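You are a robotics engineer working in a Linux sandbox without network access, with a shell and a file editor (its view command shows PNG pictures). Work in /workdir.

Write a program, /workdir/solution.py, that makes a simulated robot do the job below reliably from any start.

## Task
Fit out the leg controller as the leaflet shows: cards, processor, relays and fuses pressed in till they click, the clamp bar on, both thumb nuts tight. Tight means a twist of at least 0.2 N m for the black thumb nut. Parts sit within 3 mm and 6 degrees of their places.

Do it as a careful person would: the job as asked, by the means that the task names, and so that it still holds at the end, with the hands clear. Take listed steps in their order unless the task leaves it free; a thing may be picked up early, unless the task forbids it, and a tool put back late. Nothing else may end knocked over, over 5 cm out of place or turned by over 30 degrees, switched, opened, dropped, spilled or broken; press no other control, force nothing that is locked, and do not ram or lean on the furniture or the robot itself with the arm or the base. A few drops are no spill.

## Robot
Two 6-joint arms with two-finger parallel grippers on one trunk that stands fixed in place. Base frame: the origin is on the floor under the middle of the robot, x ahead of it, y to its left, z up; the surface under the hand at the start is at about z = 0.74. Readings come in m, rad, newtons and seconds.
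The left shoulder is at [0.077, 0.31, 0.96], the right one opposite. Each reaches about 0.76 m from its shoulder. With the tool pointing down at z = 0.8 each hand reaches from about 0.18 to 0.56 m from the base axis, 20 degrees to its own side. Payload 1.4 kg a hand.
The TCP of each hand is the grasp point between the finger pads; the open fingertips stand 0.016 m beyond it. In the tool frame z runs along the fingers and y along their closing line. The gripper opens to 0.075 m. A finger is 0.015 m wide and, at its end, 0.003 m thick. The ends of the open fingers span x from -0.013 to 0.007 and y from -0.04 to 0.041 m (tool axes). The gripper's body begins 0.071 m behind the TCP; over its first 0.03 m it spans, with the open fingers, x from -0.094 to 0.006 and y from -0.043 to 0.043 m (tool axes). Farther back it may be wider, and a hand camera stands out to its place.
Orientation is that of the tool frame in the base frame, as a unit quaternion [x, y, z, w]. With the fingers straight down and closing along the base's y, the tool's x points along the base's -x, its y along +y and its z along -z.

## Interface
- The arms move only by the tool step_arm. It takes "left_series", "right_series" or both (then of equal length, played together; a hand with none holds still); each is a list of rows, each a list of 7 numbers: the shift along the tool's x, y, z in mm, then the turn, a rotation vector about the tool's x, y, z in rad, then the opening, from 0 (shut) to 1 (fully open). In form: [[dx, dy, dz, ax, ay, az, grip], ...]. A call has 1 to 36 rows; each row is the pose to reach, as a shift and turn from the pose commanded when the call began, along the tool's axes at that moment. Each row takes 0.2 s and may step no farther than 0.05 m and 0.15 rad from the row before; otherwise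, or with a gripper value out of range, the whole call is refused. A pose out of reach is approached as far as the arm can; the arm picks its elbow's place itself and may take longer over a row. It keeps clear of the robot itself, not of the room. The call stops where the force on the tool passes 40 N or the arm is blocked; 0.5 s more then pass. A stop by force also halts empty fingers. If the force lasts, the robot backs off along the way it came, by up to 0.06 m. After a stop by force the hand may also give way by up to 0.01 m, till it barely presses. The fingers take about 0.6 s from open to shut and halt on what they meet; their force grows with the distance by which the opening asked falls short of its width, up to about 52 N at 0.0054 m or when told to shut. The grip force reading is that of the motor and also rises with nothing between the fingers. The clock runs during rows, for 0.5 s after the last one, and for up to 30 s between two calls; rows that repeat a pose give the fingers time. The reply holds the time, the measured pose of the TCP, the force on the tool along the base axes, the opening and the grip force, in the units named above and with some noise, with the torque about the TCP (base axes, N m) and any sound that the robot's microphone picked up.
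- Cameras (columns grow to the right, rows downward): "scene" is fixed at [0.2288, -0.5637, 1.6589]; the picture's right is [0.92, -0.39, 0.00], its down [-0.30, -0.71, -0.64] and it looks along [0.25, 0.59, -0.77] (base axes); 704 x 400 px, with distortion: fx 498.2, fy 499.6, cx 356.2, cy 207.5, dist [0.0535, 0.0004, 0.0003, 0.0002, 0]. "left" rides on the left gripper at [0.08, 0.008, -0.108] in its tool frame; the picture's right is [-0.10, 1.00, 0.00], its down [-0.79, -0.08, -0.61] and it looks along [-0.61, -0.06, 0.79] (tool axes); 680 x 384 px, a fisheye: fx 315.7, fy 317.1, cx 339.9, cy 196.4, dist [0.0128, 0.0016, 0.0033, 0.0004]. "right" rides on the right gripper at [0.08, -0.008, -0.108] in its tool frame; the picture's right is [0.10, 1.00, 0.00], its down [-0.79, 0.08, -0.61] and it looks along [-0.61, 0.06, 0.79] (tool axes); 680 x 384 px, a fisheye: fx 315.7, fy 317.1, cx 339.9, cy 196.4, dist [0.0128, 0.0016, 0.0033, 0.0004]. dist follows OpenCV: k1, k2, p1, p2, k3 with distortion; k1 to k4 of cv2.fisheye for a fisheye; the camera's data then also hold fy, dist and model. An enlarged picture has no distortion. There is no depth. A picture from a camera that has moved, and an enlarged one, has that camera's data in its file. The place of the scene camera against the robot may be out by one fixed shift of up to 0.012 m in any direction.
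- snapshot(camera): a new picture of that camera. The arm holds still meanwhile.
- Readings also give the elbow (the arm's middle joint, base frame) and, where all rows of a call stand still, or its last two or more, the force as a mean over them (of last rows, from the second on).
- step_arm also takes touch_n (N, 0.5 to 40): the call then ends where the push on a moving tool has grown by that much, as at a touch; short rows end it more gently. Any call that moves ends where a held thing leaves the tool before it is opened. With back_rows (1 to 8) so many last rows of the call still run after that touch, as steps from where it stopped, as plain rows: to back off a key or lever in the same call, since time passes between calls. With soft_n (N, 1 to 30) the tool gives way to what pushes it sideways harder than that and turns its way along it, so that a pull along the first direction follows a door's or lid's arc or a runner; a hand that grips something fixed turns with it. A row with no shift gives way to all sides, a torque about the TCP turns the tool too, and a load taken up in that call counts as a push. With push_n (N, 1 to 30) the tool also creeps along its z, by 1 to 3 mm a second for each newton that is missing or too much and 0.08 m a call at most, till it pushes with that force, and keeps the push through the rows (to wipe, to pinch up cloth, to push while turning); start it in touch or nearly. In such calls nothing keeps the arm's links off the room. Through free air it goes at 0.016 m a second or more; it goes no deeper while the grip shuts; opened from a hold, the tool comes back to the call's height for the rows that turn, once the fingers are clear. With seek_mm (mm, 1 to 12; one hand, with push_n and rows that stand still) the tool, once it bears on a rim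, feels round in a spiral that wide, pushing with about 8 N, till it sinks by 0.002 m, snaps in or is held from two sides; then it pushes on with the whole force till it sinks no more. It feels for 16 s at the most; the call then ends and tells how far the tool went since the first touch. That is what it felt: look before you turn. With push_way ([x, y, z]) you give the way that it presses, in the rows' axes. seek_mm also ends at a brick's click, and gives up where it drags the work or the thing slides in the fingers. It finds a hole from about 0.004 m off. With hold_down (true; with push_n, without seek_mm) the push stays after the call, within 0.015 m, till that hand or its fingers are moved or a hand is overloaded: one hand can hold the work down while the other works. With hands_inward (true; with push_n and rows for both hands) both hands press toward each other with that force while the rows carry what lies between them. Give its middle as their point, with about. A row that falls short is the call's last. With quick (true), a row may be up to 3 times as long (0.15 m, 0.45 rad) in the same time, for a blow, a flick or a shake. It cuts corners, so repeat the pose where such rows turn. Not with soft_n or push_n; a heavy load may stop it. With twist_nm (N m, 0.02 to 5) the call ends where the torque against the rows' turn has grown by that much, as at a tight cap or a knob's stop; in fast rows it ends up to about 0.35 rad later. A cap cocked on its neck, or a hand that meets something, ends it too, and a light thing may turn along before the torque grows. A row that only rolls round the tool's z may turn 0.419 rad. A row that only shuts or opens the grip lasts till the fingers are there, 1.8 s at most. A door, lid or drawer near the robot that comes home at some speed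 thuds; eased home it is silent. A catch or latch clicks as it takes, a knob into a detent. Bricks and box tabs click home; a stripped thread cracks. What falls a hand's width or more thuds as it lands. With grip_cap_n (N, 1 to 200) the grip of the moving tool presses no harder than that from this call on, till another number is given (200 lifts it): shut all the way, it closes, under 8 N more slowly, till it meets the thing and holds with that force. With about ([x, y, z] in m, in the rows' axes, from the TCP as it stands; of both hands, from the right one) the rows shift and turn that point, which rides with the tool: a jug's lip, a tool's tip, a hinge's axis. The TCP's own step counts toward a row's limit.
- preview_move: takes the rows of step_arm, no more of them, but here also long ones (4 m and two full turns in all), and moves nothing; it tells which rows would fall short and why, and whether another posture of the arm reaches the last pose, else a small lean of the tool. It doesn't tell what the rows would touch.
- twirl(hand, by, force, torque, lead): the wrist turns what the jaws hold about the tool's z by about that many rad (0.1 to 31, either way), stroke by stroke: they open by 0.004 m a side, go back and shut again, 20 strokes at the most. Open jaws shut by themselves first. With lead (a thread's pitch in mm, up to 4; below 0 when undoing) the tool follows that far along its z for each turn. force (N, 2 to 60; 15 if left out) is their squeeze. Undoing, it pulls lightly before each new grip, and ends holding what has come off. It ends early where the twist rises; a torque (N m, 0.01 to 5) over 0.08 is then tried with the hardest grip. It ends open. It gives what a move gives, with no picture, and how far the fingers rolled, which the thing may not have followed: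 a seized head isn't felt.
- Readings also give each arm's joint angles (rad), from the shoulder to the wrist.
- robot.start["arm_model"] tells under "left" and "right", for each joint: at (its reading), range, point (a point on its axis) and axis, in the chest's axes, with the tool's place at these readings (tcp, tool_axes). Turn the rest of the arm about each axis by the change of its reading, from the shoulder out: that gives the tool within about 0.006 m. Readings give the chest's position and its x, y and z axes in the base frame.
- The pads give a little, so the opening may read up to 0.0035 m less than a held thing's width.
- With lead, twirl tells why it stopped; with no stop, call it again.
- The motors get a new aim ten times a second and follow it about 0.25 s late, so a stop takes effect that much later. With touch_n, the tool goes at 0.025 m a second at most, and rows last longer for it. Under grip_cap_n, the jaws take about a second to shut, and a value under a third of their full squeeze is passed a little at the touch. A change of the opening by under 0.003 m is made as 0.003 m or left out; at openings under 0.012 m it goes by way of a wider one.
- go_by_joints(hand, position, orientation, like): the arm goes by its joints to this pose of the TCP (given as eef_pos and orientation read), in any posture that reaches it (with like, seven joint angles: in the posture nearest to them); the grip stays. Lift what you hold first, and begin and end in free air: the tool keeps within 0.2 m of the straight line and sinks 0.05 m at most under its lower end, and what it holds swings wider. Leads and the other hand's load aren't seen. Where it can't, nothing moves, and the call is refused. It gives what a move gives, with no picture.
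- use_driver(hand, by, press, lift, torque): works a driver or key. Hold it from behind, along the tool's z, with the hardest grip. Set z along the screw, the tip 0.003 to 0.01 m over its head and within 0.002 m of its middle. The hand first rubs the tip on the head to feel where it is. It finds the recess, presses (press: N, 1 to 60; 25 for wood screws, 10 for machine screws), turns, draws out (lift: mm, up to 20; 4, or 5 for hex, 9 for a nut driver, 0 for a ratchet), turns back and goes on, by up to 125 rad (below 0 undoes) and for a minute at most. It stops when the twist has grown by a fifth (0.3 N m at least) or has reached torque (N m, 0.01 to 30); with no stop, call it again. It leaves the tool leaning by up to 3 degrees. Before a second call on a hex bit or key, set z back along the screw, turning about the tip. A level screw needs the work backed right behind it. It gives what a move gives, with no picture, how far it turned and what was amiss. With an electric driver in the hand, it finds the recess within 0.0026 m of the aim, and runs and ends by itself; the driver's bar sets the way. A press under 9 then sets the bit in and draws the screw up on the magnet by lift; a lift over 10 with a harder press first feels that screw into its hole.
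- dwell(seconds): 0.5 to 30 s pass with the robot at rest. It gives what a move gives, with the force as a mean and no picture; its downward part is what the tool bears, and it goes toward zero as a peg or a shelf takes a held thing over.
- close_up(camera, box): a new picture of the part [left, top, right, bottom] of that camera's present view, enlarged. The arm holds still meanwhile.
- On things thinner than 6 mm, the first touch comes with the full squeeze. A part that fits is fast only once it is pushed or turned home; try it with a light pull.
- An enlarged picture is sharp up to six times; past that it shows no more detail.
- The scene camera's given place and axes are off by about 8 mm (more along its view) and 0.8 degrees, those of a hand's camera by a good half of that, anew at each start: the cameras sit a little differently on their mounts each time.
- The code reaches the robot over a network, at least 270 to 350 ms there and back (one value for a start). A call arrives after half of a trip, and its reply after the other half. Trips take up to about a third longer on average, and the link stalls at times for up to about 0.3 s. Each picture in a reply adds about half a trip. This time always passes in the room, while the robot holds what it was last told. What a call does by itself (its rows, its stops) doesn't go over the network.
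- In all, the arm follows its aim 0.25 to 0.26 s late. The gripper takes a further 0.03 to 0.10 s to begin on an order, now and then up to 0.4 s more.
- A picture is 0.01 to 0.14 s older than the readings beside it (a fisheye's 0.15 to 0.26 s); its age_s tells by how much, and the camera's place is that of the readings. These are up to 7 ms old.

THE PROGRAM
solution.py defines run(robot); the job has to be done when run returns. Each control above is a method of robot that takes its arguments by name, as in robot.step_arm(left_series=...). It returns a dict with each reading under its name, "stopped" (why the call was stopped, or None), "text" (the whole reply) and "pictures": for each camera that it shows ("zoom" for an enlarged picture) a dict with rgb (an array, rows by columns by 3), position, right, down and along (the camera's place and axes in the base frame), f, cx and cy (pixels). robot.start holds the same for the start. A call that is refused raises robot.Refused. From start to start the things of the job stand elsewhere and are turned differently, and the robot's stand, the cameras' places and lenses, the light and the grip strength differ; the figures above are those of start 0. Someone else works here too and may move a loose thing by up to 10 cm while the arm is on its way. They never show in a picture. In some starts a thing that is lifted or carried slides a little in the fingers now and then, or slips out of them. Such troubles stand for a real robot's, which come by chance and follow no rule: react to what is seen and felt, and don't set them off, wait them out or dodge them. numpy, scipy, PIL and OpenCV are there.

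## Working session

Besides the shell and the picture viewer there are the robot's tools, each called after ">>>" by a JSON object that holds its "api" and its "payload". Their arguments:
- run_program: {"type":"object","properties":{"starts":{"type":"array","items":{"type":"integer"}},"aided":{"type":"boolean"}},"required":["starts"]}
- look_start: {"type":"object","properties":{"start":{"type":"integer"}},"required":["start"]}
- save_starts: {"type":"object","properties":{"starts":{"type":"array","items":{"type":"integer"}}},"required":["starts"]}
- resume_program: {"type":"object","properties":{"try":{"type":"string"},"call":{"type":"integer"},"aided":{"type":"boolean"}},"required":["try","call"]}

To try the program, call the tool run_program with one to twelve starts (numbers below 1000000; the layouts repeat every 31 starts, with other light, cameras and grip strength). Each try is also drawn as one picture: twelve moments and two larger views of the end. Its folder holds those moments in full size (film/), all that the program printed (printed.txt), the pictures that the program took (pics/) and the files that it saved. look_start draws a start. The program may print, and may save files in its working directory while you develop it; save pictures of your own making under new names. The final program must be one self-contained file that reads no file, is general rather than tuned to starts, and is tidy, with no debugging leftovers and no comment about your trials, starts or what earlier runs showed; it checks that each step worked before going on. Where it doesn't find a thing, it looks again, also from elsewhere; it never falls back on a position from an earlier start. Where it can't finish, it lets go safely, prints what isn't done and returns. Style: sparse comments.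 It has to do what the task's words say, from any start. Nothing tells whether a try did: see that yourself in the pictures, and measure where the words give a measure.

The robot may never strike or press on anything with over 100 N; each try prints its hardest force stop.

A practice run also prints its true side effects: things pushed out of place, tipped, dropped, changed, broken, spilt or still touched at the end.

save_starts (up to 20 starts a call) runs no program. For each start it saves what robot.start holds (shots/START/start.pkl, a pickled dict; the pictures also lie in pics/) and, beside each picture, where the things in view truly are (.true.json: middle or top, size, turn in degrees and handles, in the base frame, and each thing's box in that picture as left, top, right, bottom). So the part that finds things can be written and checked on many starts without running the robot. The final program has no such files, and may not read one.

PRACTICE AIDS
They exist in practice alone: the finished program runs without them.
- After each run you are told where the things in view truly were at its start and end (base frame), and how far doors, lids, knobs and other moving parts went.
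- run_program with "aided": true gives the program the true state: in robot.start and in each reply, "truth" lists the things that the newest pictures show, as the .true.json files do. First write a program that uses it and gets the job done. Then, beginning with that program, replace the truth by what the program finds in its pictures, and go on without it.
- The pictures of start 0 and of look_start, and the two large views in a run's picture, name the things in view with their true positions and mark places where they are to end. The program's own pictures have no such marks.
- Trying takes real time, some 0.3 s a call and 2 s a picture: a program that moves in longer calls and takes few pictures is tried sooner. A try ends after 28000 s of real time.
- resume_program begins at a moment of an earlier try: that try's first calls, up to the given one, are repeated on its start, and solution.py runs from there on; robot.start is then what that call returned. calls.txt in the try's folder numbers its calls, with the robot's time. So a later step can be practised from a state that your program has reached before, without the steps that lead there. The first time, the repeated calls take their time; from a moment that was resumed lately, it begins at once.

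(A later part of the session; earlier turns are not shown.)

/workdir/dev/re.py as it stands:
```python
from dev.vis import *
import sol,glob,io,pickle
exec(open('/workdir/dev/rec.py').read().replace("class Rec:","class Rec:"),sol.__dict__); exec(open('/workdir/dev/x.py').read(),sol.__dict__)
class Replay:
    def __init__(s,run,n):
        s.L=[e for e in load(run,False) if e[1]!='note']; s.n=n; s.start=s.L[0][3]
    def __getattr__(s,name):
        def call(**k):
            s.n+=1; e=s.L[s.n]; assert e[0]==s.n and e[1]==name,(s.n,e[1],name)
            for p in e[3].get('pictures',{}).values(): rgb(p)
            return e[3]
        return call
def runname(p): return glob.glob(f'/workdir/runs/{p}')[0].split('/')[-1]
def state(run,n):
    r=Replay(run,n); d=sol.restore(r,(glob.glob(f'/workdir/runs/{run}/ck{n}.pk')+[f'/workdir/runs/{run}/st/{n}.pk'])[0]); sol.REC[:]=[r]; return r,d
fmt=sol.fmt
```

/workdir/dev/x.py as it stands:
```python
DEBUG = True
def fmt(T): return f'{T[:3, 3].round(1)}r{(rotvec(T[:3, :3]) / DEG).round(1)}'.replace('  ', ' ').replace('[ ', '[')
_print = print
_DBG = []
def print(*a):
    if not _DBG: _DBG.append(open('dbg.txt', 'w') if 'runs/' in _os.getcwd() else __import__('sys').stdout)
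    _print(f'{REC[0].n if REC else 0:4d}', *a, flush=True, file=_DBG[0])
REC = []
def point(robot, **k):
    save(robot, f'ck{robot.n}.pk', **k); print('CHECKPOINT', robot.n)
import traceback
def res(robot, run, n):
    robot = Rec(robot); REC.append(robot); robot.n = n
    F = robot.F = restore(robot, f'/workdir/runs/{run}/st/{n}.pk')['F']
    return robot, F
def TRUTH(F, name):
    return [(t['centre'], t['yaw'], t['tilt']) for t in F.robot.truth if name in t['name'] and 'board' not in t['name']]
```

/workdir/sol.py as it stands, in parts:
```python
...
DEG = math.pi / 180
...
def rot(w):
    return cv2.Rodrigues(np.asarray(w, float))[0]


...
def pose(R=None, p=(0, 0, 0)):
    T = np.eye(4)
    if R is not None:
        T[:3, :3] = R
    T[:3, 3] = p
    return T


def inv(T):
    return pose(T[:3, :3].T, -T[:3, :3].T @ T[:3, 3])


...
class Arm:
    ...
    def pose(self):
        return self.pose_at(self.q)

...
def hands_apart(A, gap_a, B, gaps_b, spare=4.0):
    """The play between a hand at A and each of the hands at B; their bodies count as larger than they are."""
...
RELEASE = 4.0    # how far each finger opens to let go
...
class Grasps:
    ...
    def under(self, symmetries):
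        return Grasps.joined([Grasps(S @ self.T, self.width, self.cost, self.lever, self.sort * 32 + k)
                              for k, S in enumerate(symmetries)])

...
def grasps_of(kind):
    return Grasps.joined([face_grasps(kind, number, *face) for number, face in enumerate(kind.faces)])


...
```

```bash
cd /workdir; export OMP_NUM_THREADS=1 OPENBLAS_NUM_THREADS=1; cat > dev/hp.py <<'E'
from dev.re import *
import re as RE
sol.DEBUG=False
def parse(s):
    v=np.array(RE.findall(r'-?\d+\.?\d*',s),float); return pose(rot(v[3:6]*DEG),v[:3])
rows=[]
for f in sorted(sum([glob.glob(f'runs/{a}/dbg.txt') for a in sys.argv[1:]],[])):
    run=f.split('/')[1]; L=open(f).read().split('\n')
    for i,l in enumerate(L):
        w=l.split()
        if len(w)>4 and w[1]=='bring' and w[5]!='False':
            G=parse(l.split("'")[1]); out=None; sights=[]
            for m in L[i+1:]:
                v=m.split()
                if v[1]=='bring': break
                if v[1]=='sight': sights.append(int(v[0]))
                if v[1]=='shut': out=f'gap{float(v[2])-float(v[3]):+.1f}'; width=float(v[3]); break
                if v[1]=='TROUBLE': out=' '.join(v[3:8]); width=None; break
            if not out or not sights: continue
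            r,d=state(run,sights[-1]-1); F=d['F']; part=next((a.part for a in F.arms if a.part),None)
            gs=grasps_of(part.kind); gs=gs.under(part.kind.symmetries)
            width=width or gs.width[np.abs(gs.T-G).sum((1,2)).argmin()]
            play=hands_apart(inv(part.held),part.width,G[None],np.array([width]),RELEASE)[0]
            same=abs(inv(part.held)[:3,1]@G[:3,1])>0.9
            rows.append((round(play,1),part.kind.name,int(same),width,out,run,w[0]))
rows.sort()
for x in rows:
    if x[0]<4.6 or not x[4].startswith('gap') or float(x[4][3:])>0.2: print(*x)
print(len(rows),np.percentile([x[0] for x in rows],[10,25,50,75]))
E
python3 -m dev.hp '054*' '055*'
```

```text
1.6 motor card 0 44.0 gap-1.1 054_start23 183
1.6 orange fuse 1 28.8 gap+1.9 055_start8 589
1.6 orange fuse 1 28.8 gap-0.6 054_start7 522
1.7 green fuse 0 8.6 gap-0.5 054_start15 527
1.8 relay 0 28.0 gap-0.6 055_start28 357
1.8 yellow fuse 0 28.8 gap-0.4 054_start13 565
1.9 yellow fuse 0 8.6 gap-0.7 054_start15 586
2.0 yellow fuse 0 28.8 gap-0.3 054_start15 603
2.3 green fuse 1 28.8 gap-0.6 055_start27 600
2.4 green fuse 0 8.6 gap-0.3 054_start25 486
2.4 green fuse 0 28.8 gap-0.5 054_start11 581
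2.4 green fuse 0 28.8 gap-0.5 055_start20 598
2.4 thumb nut 0 25.4 gap-0.7 055_start12 1043
2.4 yellow fuse 1 28.8 gap+2.2 055_start27 697
2.4 yellow fuse 1 28.8 gap+2.2 055_start27 717
2.4 yellow fuse 1 28.8 gap+5.0 055_start27 679
2.4 yellow fuse 1 28.8 gap+5.2 055_start27 659
2.6 orange fuse 0 8.6 gap-0.2 055_start28 475
2.6 red fuse 0 8.6 gap-0.2 054_start15 381
2.6 red fuse 0 8.6 gap-0.2 055_start28 415
2.6 relay 0 28.0 gap-0.9 055_start1 340
2.7 relay 1 28.0 gap-1.1 055_start20 398
2.8 orange fuse 1 28.8 gap-0.5 054_start11 501
3.0 motor card 1 10.2 gap-1.4 055_start20 150
3.0 red fuse 0 8.6 gap-0.2 054_start19 388
3.0 thumb nut 0 25.4 gap-1.0 054_start23 1228
3.0 yellow fuse 0 8.6 gap-0.2 055_start12 691
3.1 green fuse 0 8.6 gap-0.6 055_start20 580
3.2 orange fuse 0 8.6 gap-0.2 055_start26 460
3.2 yellow fuse 1 28.8 gap-0.8 055_start27 763
3.3 green fuse 0 28.8 gap+0.5 054_start16 602
3.3 orange fuse 0 8.6 gap-0.1 055_start0 626
3.3 yellow fuse 0 8.6 gap-0.1 055_start29 694
3.3 yellow fuse 0 8.6 the fingers did not get 055_start29 660
3.3 yellow fuse 0 8.6 the fingers did not get 055_start29 677
3.5 orange fuse 0 28.8 gap-0.5 055_start20 526
3.5 orange fuse 1 28.8 gap-0.5 054_start15 439
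3.5 yellow fuse 1 28.8 gap-0.5 054_start11 640
3.6 processor 0 28.0 gap-1.0 054_start21 244
3.6 processor 1 18.0 gap-1.3 055_start12 295
3.6 red fuse 0 8.6 gap-0.1 055_start0 568
3.6 yellow fuse 0 8.6 gap-0.2 054_start16 1020
3.7 motor card 0 44.0 the fingers did not get 055_start0 130
3.7 red fuse 0 8.6 gap-0.2 055_start26 404
3.7 relay 1 22.0 gap-0.9 055_start1 323
3.8 orange fuse 0 8.6 gap-0.3 055_start18 477
3.8 orange fuse 0 8.6 gap-0.6 055_start20 507
3.8 relay 1 28.0 gap-1.0 055_start18 286
3.9 processor 1 28.0 gap-1.0 055_start8 241
3.9 red fuse 0 8.6 gap-0.3 054_start7 463
3.9 red fuse 0 28.8 gap-0.7 054_start16 484
3.9 red fuse 1 28.8 gap-0.5 055_start20 452
3.9 yellow fuse 0 8.6 gap-0.3 055_start18 595
3.9 yellow fuse 0 28.8 gap-0.3 054_start17 546
4.0 green fuse 0 8.6 gap-0.1 055_start29 584
4.0 orange fuse 0 8.6 gap-0.2 054_start16 543
4.0 processor 0 26.0 gap-1.0 055_start8 259
4.0 relay 0 22.0 gap-1.2 055_start8 377
4.1 green fuse 0 8.6 gap-0.3 055_start1 575
4.1 orange fuse 0 8.6 gap-0.2 054_start19 446
4.1 yellow fuse 0 8.6 gap-0.2 055_start2 593
4.1 yellow fuse 0 8.6 gap-0.2 055_start28 591
4.1 yellow fuse 0 8.6 gap-0.3 054_start23 619
4.1 yellow fuse 0 8.6 the yellow fuse does not 054_start25 563
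4.2 green fuse 1 28.8 gap-0.3 054_start7 580
4.2 motor card 1 10.2 gap-1.4 055_start20 92
4.2 orange fuse 0 8.6 gap-0.1 054_start13 436
4.2 red fuse 0 8.6 gap-0.3 055_start18 398
4.2 yellow fuse 0 8.6 gap-0.5 054_start15 621
4.3 green fuse 0 8.6 gap-0.1 054_start13 510
4.3 orange fuse 0 8.6 gap-0.2 055_start5 489
4.3 red fuse 0 8.6 gap-0.1 054_start25 365
4.3 yellow fuse 0 8.6 gap-0.2 054_start21 571
4.4 orange fuse 0 8.6 gap-0.2 055_start12 532
4.4 red fuse 0 8.6 gap-0.3 054_start13 378
4.4 relay 0 22.0 gap-0.9 054_start24 237
4.4 yellow fuse 1 28.8 gap-0.3 054_start7 636
4.5 green fuse 0 8.6 gap+0.0 054_start22 871
4.5 green fuse 0 8.6 gap-0.3 054_start23 560
4.5 green fuse 1 28.8 gap-0.5 055_start8 671
4.5 orange fuse 0 8.6 gap+0.0 054_start22 814
4.5 orange fuse 0 8.6 gap-0.1 055_start1 518
4.5 relay 0 22.0 gap-0.9 055_start28 298
5.4 orange fuse 1 28.8 gap+4.2 055_start8 571
5.5 yellow fuse 1 8.6 gap+4.1 054_start19 542
5.9 green fuse 0 8.6 gap+0.3 055_start0 686
11.1 clamp bar 1 20.0 the right arm was stopped 054_start23 697
204 [2.63 3.9  4.8  6.1 ]
```

```bash
cd /workdir; W=170 dev/lg 055_start12 753 831; echo; W=170 dev/lg 055_start28 654 833
```

```text
 753 time yellow fuse 1368 81
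 757 inspect clamp bar 0.72 0 [533.4 381.4 760.5]r[-0.3 -1.6 90.1] 2 [-0.5 1.2 0.3]
 757 plan clamp bar 0.5 ('left', '[-37.6 0. 13.8]r[0. 165. 0.]', 20.0, '[533.2 343.7 773.5]r[-118.6 118. 15.2]')
 768 miss [1.2 0.1 1.4]
 769 shut 19.0 20.0
 771 lifted [ 1.11 0.04 -0.9 ]
 772 bring left 0.7 0.7 False
 773 ! stopped in row 13 (left hand): the held thing left the tool; the commanded pose is now the measured one None
 773 TROUBLE Trouble the left arm was stopped in row 13 (left hand): the held thing left the tool; the commanded pose is now the measured one 
 775 TROUBLE Lost the clamp bar has left the fingers 
 783 pushed? 0.36 0.34 [-1.1 -1.1 -0.4]
 789 inspect clamp bar 0.76 0 [518.6 263.9 752.9]r[ 0.2 -2.4 -152.3] 1 [-0.7 -0.2 1.2]
 789 plan clamp bar 0.8 ('left', '[45. 0. 17.8]r[180. 0. 0.]', 20.0, '[478.6 243.5 769.8]r[-43.1 174.6 -2.8]')
 795 inspect clamp bar 0.8 0 [519.1 264.5 751.6]r[ 1. -2.1 -152.2] 1 [ 0.5 0.5 -0.2]
 795 plan clamp bar 1.5 ('left', '[73.8 0. 18.6]r[178.5 0. -23.5]', 20.0, '[453.5 230.5 769.6]r[-39.8 159.8 3. ]')
 805 miss [ 1.1 -0.5 0.6]
 806 shut 19.0 20.0
 808 lifted [-0.24 0.09 -1.24]
 809 bring left 0.1 0.1 False
 811 offset [2.5 0. 47.7]r[-0.2 -0.6 0.3]
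 815 offset [-0.1 1.1 29.3]r[0.3 -0. 0.3]
 821 landed [-0.1 -0.9 18.7]r[-0.3 0.2 -0. ] [0, 0]
 824 offset [-0.3 -1.1 2.8]r[-1.8 0.2 0.4]
 831 inspect clamp bar 0.69 0 [490.8 94.5 812.8]r[-0.2 0.2 80.8] 2 [-3. 0.8 -0.4]
 831 stands [-0.4 1. 2.5]r[0. 0.3 -0. ]
 831 time clamp bar 1483 91

 654 time yellow fuse 1125 74
 658 inspect clamp bar 0.82 0 [540. 323.3 760. ]r[-1.6 -1.9 89.4] 1 [ 0.1 -0.4 -0.6]
 658 plan clamp bar 4.4 ('left', '[73.3 0. 16.6]r[-0. -165. -0.]', 20.0, '[540.1 396.5 776.6]r[119.4 -121.2 17.9]')
 668 miss [-0.7 1.3 3.3]
 669 shut 29.5 20.0
 670 ! stopped in row 9 (left hand): the held thing left the tool; the commanded pose is now the measured one None
 670 TROUBLE Trouble the left arm was stopped in row 9 (left hand): the held thing left the tool; the commanded pose is now the measured one 
 672 TROUBLE Lost the clamp bar has left the fingers 
 686 inspect clamp bar 0.65 0 [539.8 323.6 760. ]r[-4.7 -4.7 89.6] 5 [-0.2 -0.3 -0.4]
 686 plan clamp bar 3.7 ('left', '[84.6 0. 15.6]r[-0. -165. -0.]', 20.0, '[538.7 408.3 775.7]r[120.5 -123. 22.4]')
 694 miss [ 0.6 -0.3 -0.3]
 695 shut 19.2 20.0
 697 lifted [ 0.01 0.03 -1.24]
 698 bring left 3.0 3.0 False
 700 offset [-5.1 -1.8 41.8]r[-0.4 0.8 0.5]
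 703 offset [0.7 0. 30.3]r[0. 0.1 0.1]
 711 landed [0.9 0.7 17.9]r[0.1 -0.1 -0.1] [0, 0]
 714 offset [1.8 0.5 6.9]r[3.4 -2.2 0. ]
 716 offset [0.7 0.4 4.4]r[0.4 -0.6 -0. ]
 721 offset [-2. 2.5 32. ]r[0.5 0.5 0.2]
 726 landed [-0.4 0.5 17.7]r[0.1 0.2 0.1] [0, 0]
 729 offset [1.7 0.3 4.9]r[0.7 -1. -0. ]
 731 offset [1.8 0.3 4.4]r[0.2 -0.6 -0. ]
 736 offset [3.3 -1.2 28.2]r[0.1 0.4 -0.1]
 744 landed [3.4 0.9 23.3]r[0.3 -0.6 -0. ] [2.5, 0]
 747 offset [4.7 2.1 27.8]r[4.1 -2.7 0.3]
 751 offset [-1.4 -0.3 28.7]r[0. 0.4 0.1]
 756 landed [-0.5 -0.3 21.1]r[-0.1 -0.4 -0. ] [-2.5, 0]
 759 offset [1.3 0.1 7. ]r[3. -2.3 -0. ]
 761 offset [0.6 0. 4.1]r[0.2 -0.5 -0. ]
 766 offset [4.8 -0.6 26.1]r[0.1 0.5 -0. ]
 774 landed [7. 0.9 23.4]r[0.3 -0.5 -0. ] [5, 0]
 777 offset [9.1 0.3 27.2]r[3.8 -2.2 -0.6]
 781 offset [-5.1 -0.8 29.9]r[0. 0.4 0.1]
 788 landed [-4.2 0.9 23.3]r[0.2 -0.6 0.1] [-5, 0]
 791 offset [-2. 0.8 28. ]r[3.8 -2.9 -0.2]
 792 TROUBLE Trouble the clamp bar does not go over the studs 
 795 bring left 5.1 5.1 False
 797 offset [-1.6 0.8 44.1]r[0.4 0.1 0.2]
 800 offset [-0.5 -1.2 27. ]r[-0.3 0.5 0.1]
 806 landed [-0.2 -0.2 20. ]r[0. -0. -0.1] [0, 0]
 809 offset [1.8 0.2 5.1]r[0.7 -1.2 -0.1]
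 811 offset [1.8 0.3 4.4]r[0.2 -0.8 -0.1]
 816 offset [-0.4 0.8 30.9]r[0.3 0.2 0. ]
 823 landed [0.2 0.1 16.5]r[0.1 0. 0. ] [0, 0]
 826 offset [0.4 0.4 3. ]r[0.6 -1.2 -0.1]
 831 pushed? 0.39 0.38 [1. 0.7 1. ]
 833 inspect clamp bar 0.75 0 [562.3 42.6 812.7]r[0.6 0.1 -90.7] 2 [ 0.5 1. -1.1]
 833 stands [0.1 0. 2.4]r[0.3 0.5 -0. ]
 833 time clamp bar 1521 84
```

```bash
cd /workdir; for f in runs/05[45]_start*/dbg.txt; do grep -B4 "time clamp" $f | grep -e stands -e offset | awk '{$1="";printf "%s ", $0}'; echo; done; grep -n "POST_TOP *[,=]" src/25_things.py | head -3;  W=170 dev/lg 055_start2 668 860
```

```text
 offset [-0.2 0. 1.2]r[0.1 0.3 -0.2]  stands [-0.5 0. 2.1]r[0.3 -0. -0.2] 
 stands [0.4 0.5 1.6]r[-0. -0. 0.] 
 offset [-0.5 -0.2 1. ]r[0.2 -0.4 0.1]  stands [-1. 0.2 1. ]r[0.6 0.5 0.3] 
 offset [0.4 0.6 2.8]r[-0. -1.6 0.6]  stands [0.6 -0.4 2.4]r[-1. 0.2 0. ] 
 offset [0.2 0.5 1.5]r[-0.2 0.1 -0.3]  stands [0.3 0.4 2. ]r[-1. -0.3 -0.1] 
 offset [-1.2 1.1 1.4]r[-0.4 -0.6 0.3]  stands [0.8 0.3 1.9]r[-0.2 0.2 0. ] 
 offset [-0.7 -0.3 0.7]r[-1.2 0.6 0.2]  stands [-0.1 -0.4 1.8]r[-0.4 -0.1 0. ] 
 offset [-0.2 -0.4 2.3]r[0.3 -0.4 -0.2]  stands [-0.5 -0.7 1.8]r[-0.4 0.1 -0. ] 
 offset [0.9 0.9 2.4]r[-0.5 0.8 -0.3]  stands [-0.3 0.2 2.4]r[0.6 0.3 -0.1] 
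 offset [-0.3 0.1 1.2]r[0.3 -0.3 0.2]  stands [-1.1 0.2 1.6]r[-1.1 0.1 0.2] 
 offset [-0.4 -0.4 2.5]r[-0. -0.3 -0.2]  stands [0.6 -0.1 1.5]r[-2.1 -0.2 -0. ] 
 offset [0.1 -0.1 1.3]r[-0.1 -0.4 0.3]  stands [-0.3 0.1 1.6]r[0.9 -0.1 0.3] 
 offset [-0.4 -0.5 1. ]r[-0.5 0.3 0. ]  stands [0.1 -0.4 1.8]r[-0.7 -0.1 -0. ] 
 offset [0.3 0.1 2.9]r[-0. -0.4 0.2]  stands [0.1 0. 1.7]r[0.3 -0. -0.1] 
 offset [-0.3 -1.1 2.8]r[-1.8 0.2 0.4]  stands [-0.4 1. 2.5]r[0. 0.3 -0. ] 
 offset [-0.7 0.4 2.7]r[2.4 -1.7 0. ]  stands [-0.2 -0.6 2.8]r[-0.5 0.3 0.2] 
 offset [-0. -0.5 2.4]r[-1. -0.5 -0.2]  stands [0.5 -0.4 1.6]r[-0.9 -0.3 -0. ] 

 offset [0.9 0.2 2.7]r[0.1 -1.5 0.1]  stands [0. -0.7 3.2]r[-0.2 0.3 0.1] 
 offset [-0.1 -0.1 1.7]r[-0.7 -0.3 0.2]  stands [-0.4 0.1 1.8]r[-0.4 -0.1 0.2] 
 offset [0.4 0.4 3. ]r[0.6 -1.2 -0.1]  stands [0.1 0. 2.4]r[0.3 0.5 -0. ] 
 offset [-1.2 -0.4 1.3]r[-0.4 -0. 0.1]  stands [-0.5 -0.1 1.5]r[-0.5 0. 0.2] 
 offset [0.3 0.1 1.8]r[1.3 -0.1 -0.3]  stands [0.8 0.4 2.1]r[-1. -0. -0.] 
 offset [-0.8 0.1 2.1]r[0.4 0.6 0.2]  stands [-0.4 0.3 2.3]r[-1.8 -0.1 0.1] 
30:PCB_TOP, POST_TOP, STUD_TOP, BAR_HEIGHT = 23.6, 70.3, 90.0, 8.0
55:        solids += [rod(post, 6.35, (z, POST_TOP), 'brass', sides=6), rod(post, 3, (POST_TOP, STUD_TOP), 'metal')]
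 668 inspect clamp bar 0.56 0 [522.8 -21. 811.9]r[-0.9 -0.2 -14.8] 0 [ 0.8 0.1 -0.3]
 668 stands [0.5 -0.4 1.6]r[-0.9 -0.3 -0. ]
 668 time clamp bar 1189 85
 673 inspect thumb nut 0.4 0.76 [593.5 263.3 751.1]r[-2.1 -0.1 121.3] 5 [ 0.4 1.4 -0. ]
 673 plan thumb nut 1.7 ('left', '[5.5 -1.5 19.7]r[-21.6 -163.7 -2.8]', 25.4, '[591.4 269.1 770.8]r[136. -102.2 20.5]')
 683 miss [ 0.8 -0.6 -0.1]
 684 shut 24.1 25.4
 686 lifted [-0.62 -0.07 -0.74]
 687 bring left 1.0 1.0 False
 690 pushed? 0.18 0.37 [ 6.6 -0.5 -0.5]
 690 offset [-1.9 1.4 35.9]r[-0.4 0.3 0. ]
 693 pushed? 0.17 0.37 [ 6. 0.2 -1. ]
 693 offset [-1.8 0.2 21.7]r[-0.1 -0. -0. ]
 700 landed [2. 0.9 13.9]r[0.3 -0.9 0. ] [0. 0.]
 704 pushed? 0.18 0.35 [ 7. 1.5 -0.8]
 704 offset [1.5 2.5 14. ]r[1.7 -3.6 0.1]
 710 pushed? 0.18 0.37 [ 5.8 0. -0.9]
 710 offset [-2.4 3.4 20.3]r[-0.1 -0.1 -0. ]
 715 landed [1.2 0.5 14.1]r[0.3 -0.9 0. ] [-0.88 0.53]
 719 pushed? 0.19 0.37 [ 7.1 1.4 -0.6]
 719 offset [0.4 1.8 14. ]r[1.4 -4.9 0.1]
 724 pushed? 0.17 0.35 [ 7.2 1.5 -1. ]
 724 offset [-0.9 2.4 22.5]r[-0. 0.2 0. ]
 730 landed [1.5 0.1 14.1]r[0.5 -0.7 0. ] [ 0.06 -0.46]
 734 pushed? 0.19 0.35 [ 7.1 1.7 -0.7]
 734 offset [1. 2. 13.9]r[1.1 -4.8 0. ]
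 739 pushed? 0.15 0.34 [ 6.6 1. -0.9]
 739 offset [-0.3 2.1 23. ]r[-0.2 0. 0. ]
 745 landed [1.1 1.8 14.2]r[0.3 -0.8 0. ] [-0.03 0.93]
 749 pushed? 0.19 0.38 [ 7.1 1.6 -0.9]
 749 offset [0.9 3.7 13.9]r[1.4 -3.9 0. ]
 752 TROUBLE Trouble the thumb nut does not go onto its stud 
 755 pushed? 0.12 0.28 [ 6.8 1.3 -1. ]
 755 bring left 2.9 2.9 False
 757 pushed? 0.17 0.34 [ 6. -0.1 -0.5]
 757 offset [-2.2 4. 32. ]r[0.6 0.7 -0. ]
 761 pushed? 0.18 0.36 [ 6.4 0.5 -1. ]
 761 offset [-2.3 -0.2 22.5]r[-0.2 -0.1 -0. ]
 768 landed [1.1 0.4 13.9]r[0.3 -0.5 0. ] [0. 0.]
 772 pushed? 0.18 0.36 [ 6.9 1.5 -0.6]
 772 offset [0.7 2.1 14. ]r[1.2 -5.1 0.1]
 778 pushed? 0.19 0.34 [ 6.6 1. -0.8]
 778 offset [-1.2 2.1 20.4]r[0.1 0.2 -0. ]
 783 landed [1.7 0.1 14. ]r[-0.2 -0.4 -0. ] [ 0.17 -0.43]
 787 pushed? 0.19 0.35 [ 6.8 1.2 -0.6]
 787 offset [1.1 1.6 14. ]r[0.6 -5.3 0. ]
 792 pushed? 0.18 0.34 [ 6.7 0.9 -1. ]
 792 offset [-1.7 2. 21.1]r[0. 0.2 -0. ]
 799 landed [2.2 0.1 14.1]r[-0.1 -0.8 -0. ] [ 0.23 -0.39]
 803 pushed? 0.19 0.37 [ 6.7 1.1 -0.5]
 803 offset [1.2 1.7 14.1]r[1.3 -4. 0. ]
 808 pushed? 0.19 0.37 [ 6.9 1.2 -0.7]
 808 offset [-1.3 3.7 21.2]r[0.2 0.2 -0. ]
 815 landed [1. 1.7 13.8]r[0.3 -0.5 0. ] [-0.26 0.94]
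 819 pushed? 0.18 0.36 [ 7.2 1.6 -0.7]
 819 offset [0.8 4. 13.9]r[1.4 -4. 0. ]
 822 TROUBLE Trouble the thumb nut does not go onto its stud 
 825 pushed? 0.12 0.29 [ 6.8 1.1 -0.8]
 825 bring left 4.9 4.9 False
 827 pushed? 0.37 0.36 [ 6.4 0. -0.8]
 827 offset [-7.6 3.9 32.9]r[0.2 1. -0. ]
 831 offset [-4. 0.3 19.8]r[-0.1 0.3 0. ]
 838 landed [0.9 -1. 10.9]r[-0.3 -0.2 -0. ] [0. 0.]
 842 offset [-0.5 -0.5 8.8]r[0.7 -0.7 0. ]
 849 inspect thumb nut 0.21 0.75 [426.5 4.4 825.4]r[-1.1 1.6 117.1] 2 [-0.6 2.5 -2.7]
 851 inspect thumb nut 0.24 0.5 [425.9 4.5 825.3]r[-1.3 2.3 79.4] 3 [-1.1 2.7 -2.8]
 854 inspect thumb nut 0.3 0.43 [426.2 5. 825.5]r[ 1.3 -1.1 -154.6] 1 [-1.1 2.9 -2.6]
 854 stands [0.3 -0.2 7.2]r[-0.3 -1.2 -0. ]
 854 tighten left 21 [-0.1 -1. 22.7]r[-115.7 130.2 7.6]
 857 nut [0.1 0.1 7.5]r[0.3 -0. 0. ]
```

```bash
cd /workdir; export OMP_NUM_THREADS=1 OPENBLAS_NUM_THREADS=1; grep -h "pushed?" runs/05[45]_start*/dbg.txt | awk '{d=$4-$3; if (d>0.04) print $3,$4,$5,$6,$7,$8}' | sort | uniq | awk 'NR%1==0' | tr '\n' ';' | cut -c1-2500; echo; for f in runs/055_start*/dbg.txt; do grep -B1 "time thumb" $f | grep " nut \[" | sed 's/.*nut //; s/r\[.*//' | tr '\n' ' '; done; python3 -m dev.hv 055_start2:690 055_start2:704 055_start2:831
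```

```text
0.07 0.3 [-17.5 6. 0.3] ;0.09 0.14 [-11.2 7.6 -2. ];0.11 0.17 [-9.6 5. -2. ];0.12 0.28 [ 6.8 1.3 -1.;0.12 0.29 [ 6.8 1.1 -0.8];0.15 0.34 [ 6.6 1. -0.9];0.16 0.38 [-0.1 -0.2 -0.1] ;0.16 0.39 [ 0.4 -0.9 -0.4];0.16 0.4 [ 0.1 -0.1 -0.1];0.16 0.4 [-1.2 -1.9 -1.5] ;0.16 0.42 [-0.4 -0.6 -0.3] ;0.17 0.32 [12.9 -4.6 8.4] ;0.17 0.34 [ 6. -0.1 -0.5];0.17 0.35 [ 7.2 1.5 -1.;0.17 0.37 [ 6. 0.2 -1.;0.18 0.25 [-10.9 10.3 -0.3] ;0.18 0.34 [ 6.7 0.9 -1.;0.18 0.35 [ 7. 1.5 -0.8];0.18 0.36 [ 6.4 0.5 -1.;0.18 0.36 [ 6.9 1.5 -0.6];0.18 0.36 [ 7.2 1.6 -0.7];0.18 0.37 [ 5.8 0. -0.9];0.18 0.37 [ 6.6 -0.5 -0.5];0.19 0.34 [ 6.6 1. -0.8];0.19 0.35 [ 6.8 1.2 -0.6];0.19 0.35 [ 7.1 1.7 -0.7];0.19 0.37 [ 6.7 1.1 -0.5];0.19 0.37 [ 6.9 1.2 -0.7];0.19 0.37 [ 7.1 1.4 -0.6];0.19 0.38 [ 0.2 -0.6 -0.2];0.19 0.38 [ 7.1 1.6 -0.9];0.19 0.57 [ 0.8 -0. -1.6];0.19 0.67 [-0.3 -0. 0.9] ;0.2 0.64 [-0.3 -0.3 0.8] ;0.21 0.41 [-9.8 2.6 -4.8] ;0.22 0.29 [-14.6 7.4 4.4] ;0.22 0.39 [ 0.1 0.1 -0.1];0.22 0.6 [ 2. -1.7 4.1];0.22 0.64 [-0.6 -1.4 0.2] ;0.23 0.27 [-0.6 -1.2 0.1] ;0.25 0.41 [ 0.3 -0.7 -0.4];0.26 0.37 [ 0.2 -0.6 -0.2];0.26 0.4 [ 0.3 -0. -0.2];0.27 0.41 [ 0.3 -0.1 -0.1];0.3 0.46 [-0.4 -0.9 0.2] ;0.31 0.37 [ 1.3 -2.1 -2.3];0.35 0.47 [-0.3 -0.5 0.8] ;0.36 0.5 [ 1.1 -1.6 -1.1];0.36 0.57 [ 0.9 0.2 -0.;0.37 0.47 [0.2 1.2 3.9] ;0.37 0.54 [-6.8 -1. -0.4] ;0.38 0.45 [-9.5 4.8 -2.5] ;0.39 0.51 [ 0.4 4.5 -1.5];0.4 0.49 [-2.2 -0. -0.7] ;0.4 0.62 [-4. -0.3 -0.3] ;0.41 0.55 [ 2.4 -1.5 -1.8];0.42 0.47 [0.4 1.1 1.6] ;0.42 0.52 [ 0.2 -0.4 0.4];0.43 0.52 [ 2.9 0.9 -0.4];0.43 0.53 [-0.3 -0.3 -1.2] ;0.43 0.67 [ 0.1 -1. -0.4];0.44 0.53 [ 0.2 -0.5 -0.5];0.44 0.61 [ 0.7 2. -0.1];

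[0.1 0.2 0.9] [-0.  0.3 0.8] [0.1 0.1 0.8] [-0.  0.1 1. ] [0.1 0.1 1.3] [0. 0. 1.1] [-0.1 -0.  1.1] [-0.1 -0.2 0.9] [0. 0. 1.2] [-0.1 0.1 0.9] [-0.1 -0.  1. ] [-0.2 -0.1 1.1] [0. -0.1 0.8] [0.2 -0.1 1. ] [-0.1 -0.  1. ] [-0.1 -0.1 1.1] [0.1 -0.1 1.2] [-0.  0.  1.1] [-0. -0.  0.9] [0.2 0. 1. ] [0.3 -0.1 1.2] [-0. -0.1 1. ]  690       pushed? 0.16 0.35 [ 6.5 -0.5 -0.5]
 704       pushed? 0.19 0.36 [ 7.   1.5 -0.8]
```

View /workdir/tmp/a.png

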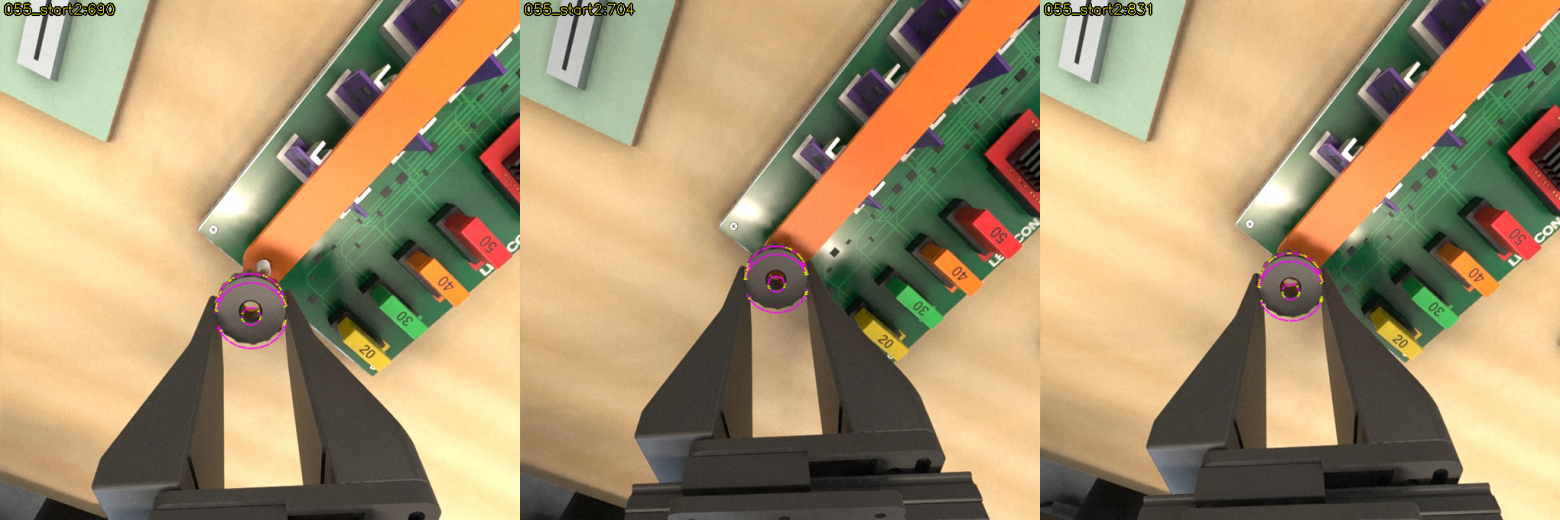

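```bash
cd /workdir && ls && wc -l src/* && cat build.py
```

```text
build.py
dev
mont.py
old
pics
runs
shots
sol.py
solution.py
src
start0
tmp
   163 src/10_geom.py
   143 src/20_model.py
   134 src/25_things.py
    74 src/27_kinds.py
   292 src/30_vision.py
   144 src/35_search.py
   356 src/40_arm.py
   177 src/45_space.py
   286 src/50_world.py
   338 src/55_grasps.py
   167 src/60_moves.py
   252 src/65_hands.py
   360 src/70_job.py
     8 src/80_run.py
  2894 total
import sys,glob
def build(main=None,out='solution.py',only=None):
    s=''
    for f in sorted(glob.glob('/workdir/src/*.py')):
        s+=open(f).read().rstrip('\n')+'\n\n\n'
    s=s.rstrip('\n')+'\n'
    open('/workdir/sol.py','w').write(s)
    if main:
        s+='\n\n'+open('/workdir/dev/rec.py').read()+'\n\n'+open('/workdir/dev/x.py').read()+'\n\n'+open(main).read()
    if out: open('/workdir/'+out,'w').write(s)
if __name__=='__main__':
    a=sys.argv[1] if len(sys.argv)>1 else 'lib'
    if a=='lib': build(None,None)
    elif a=='final': build()
    else: build(a)
```

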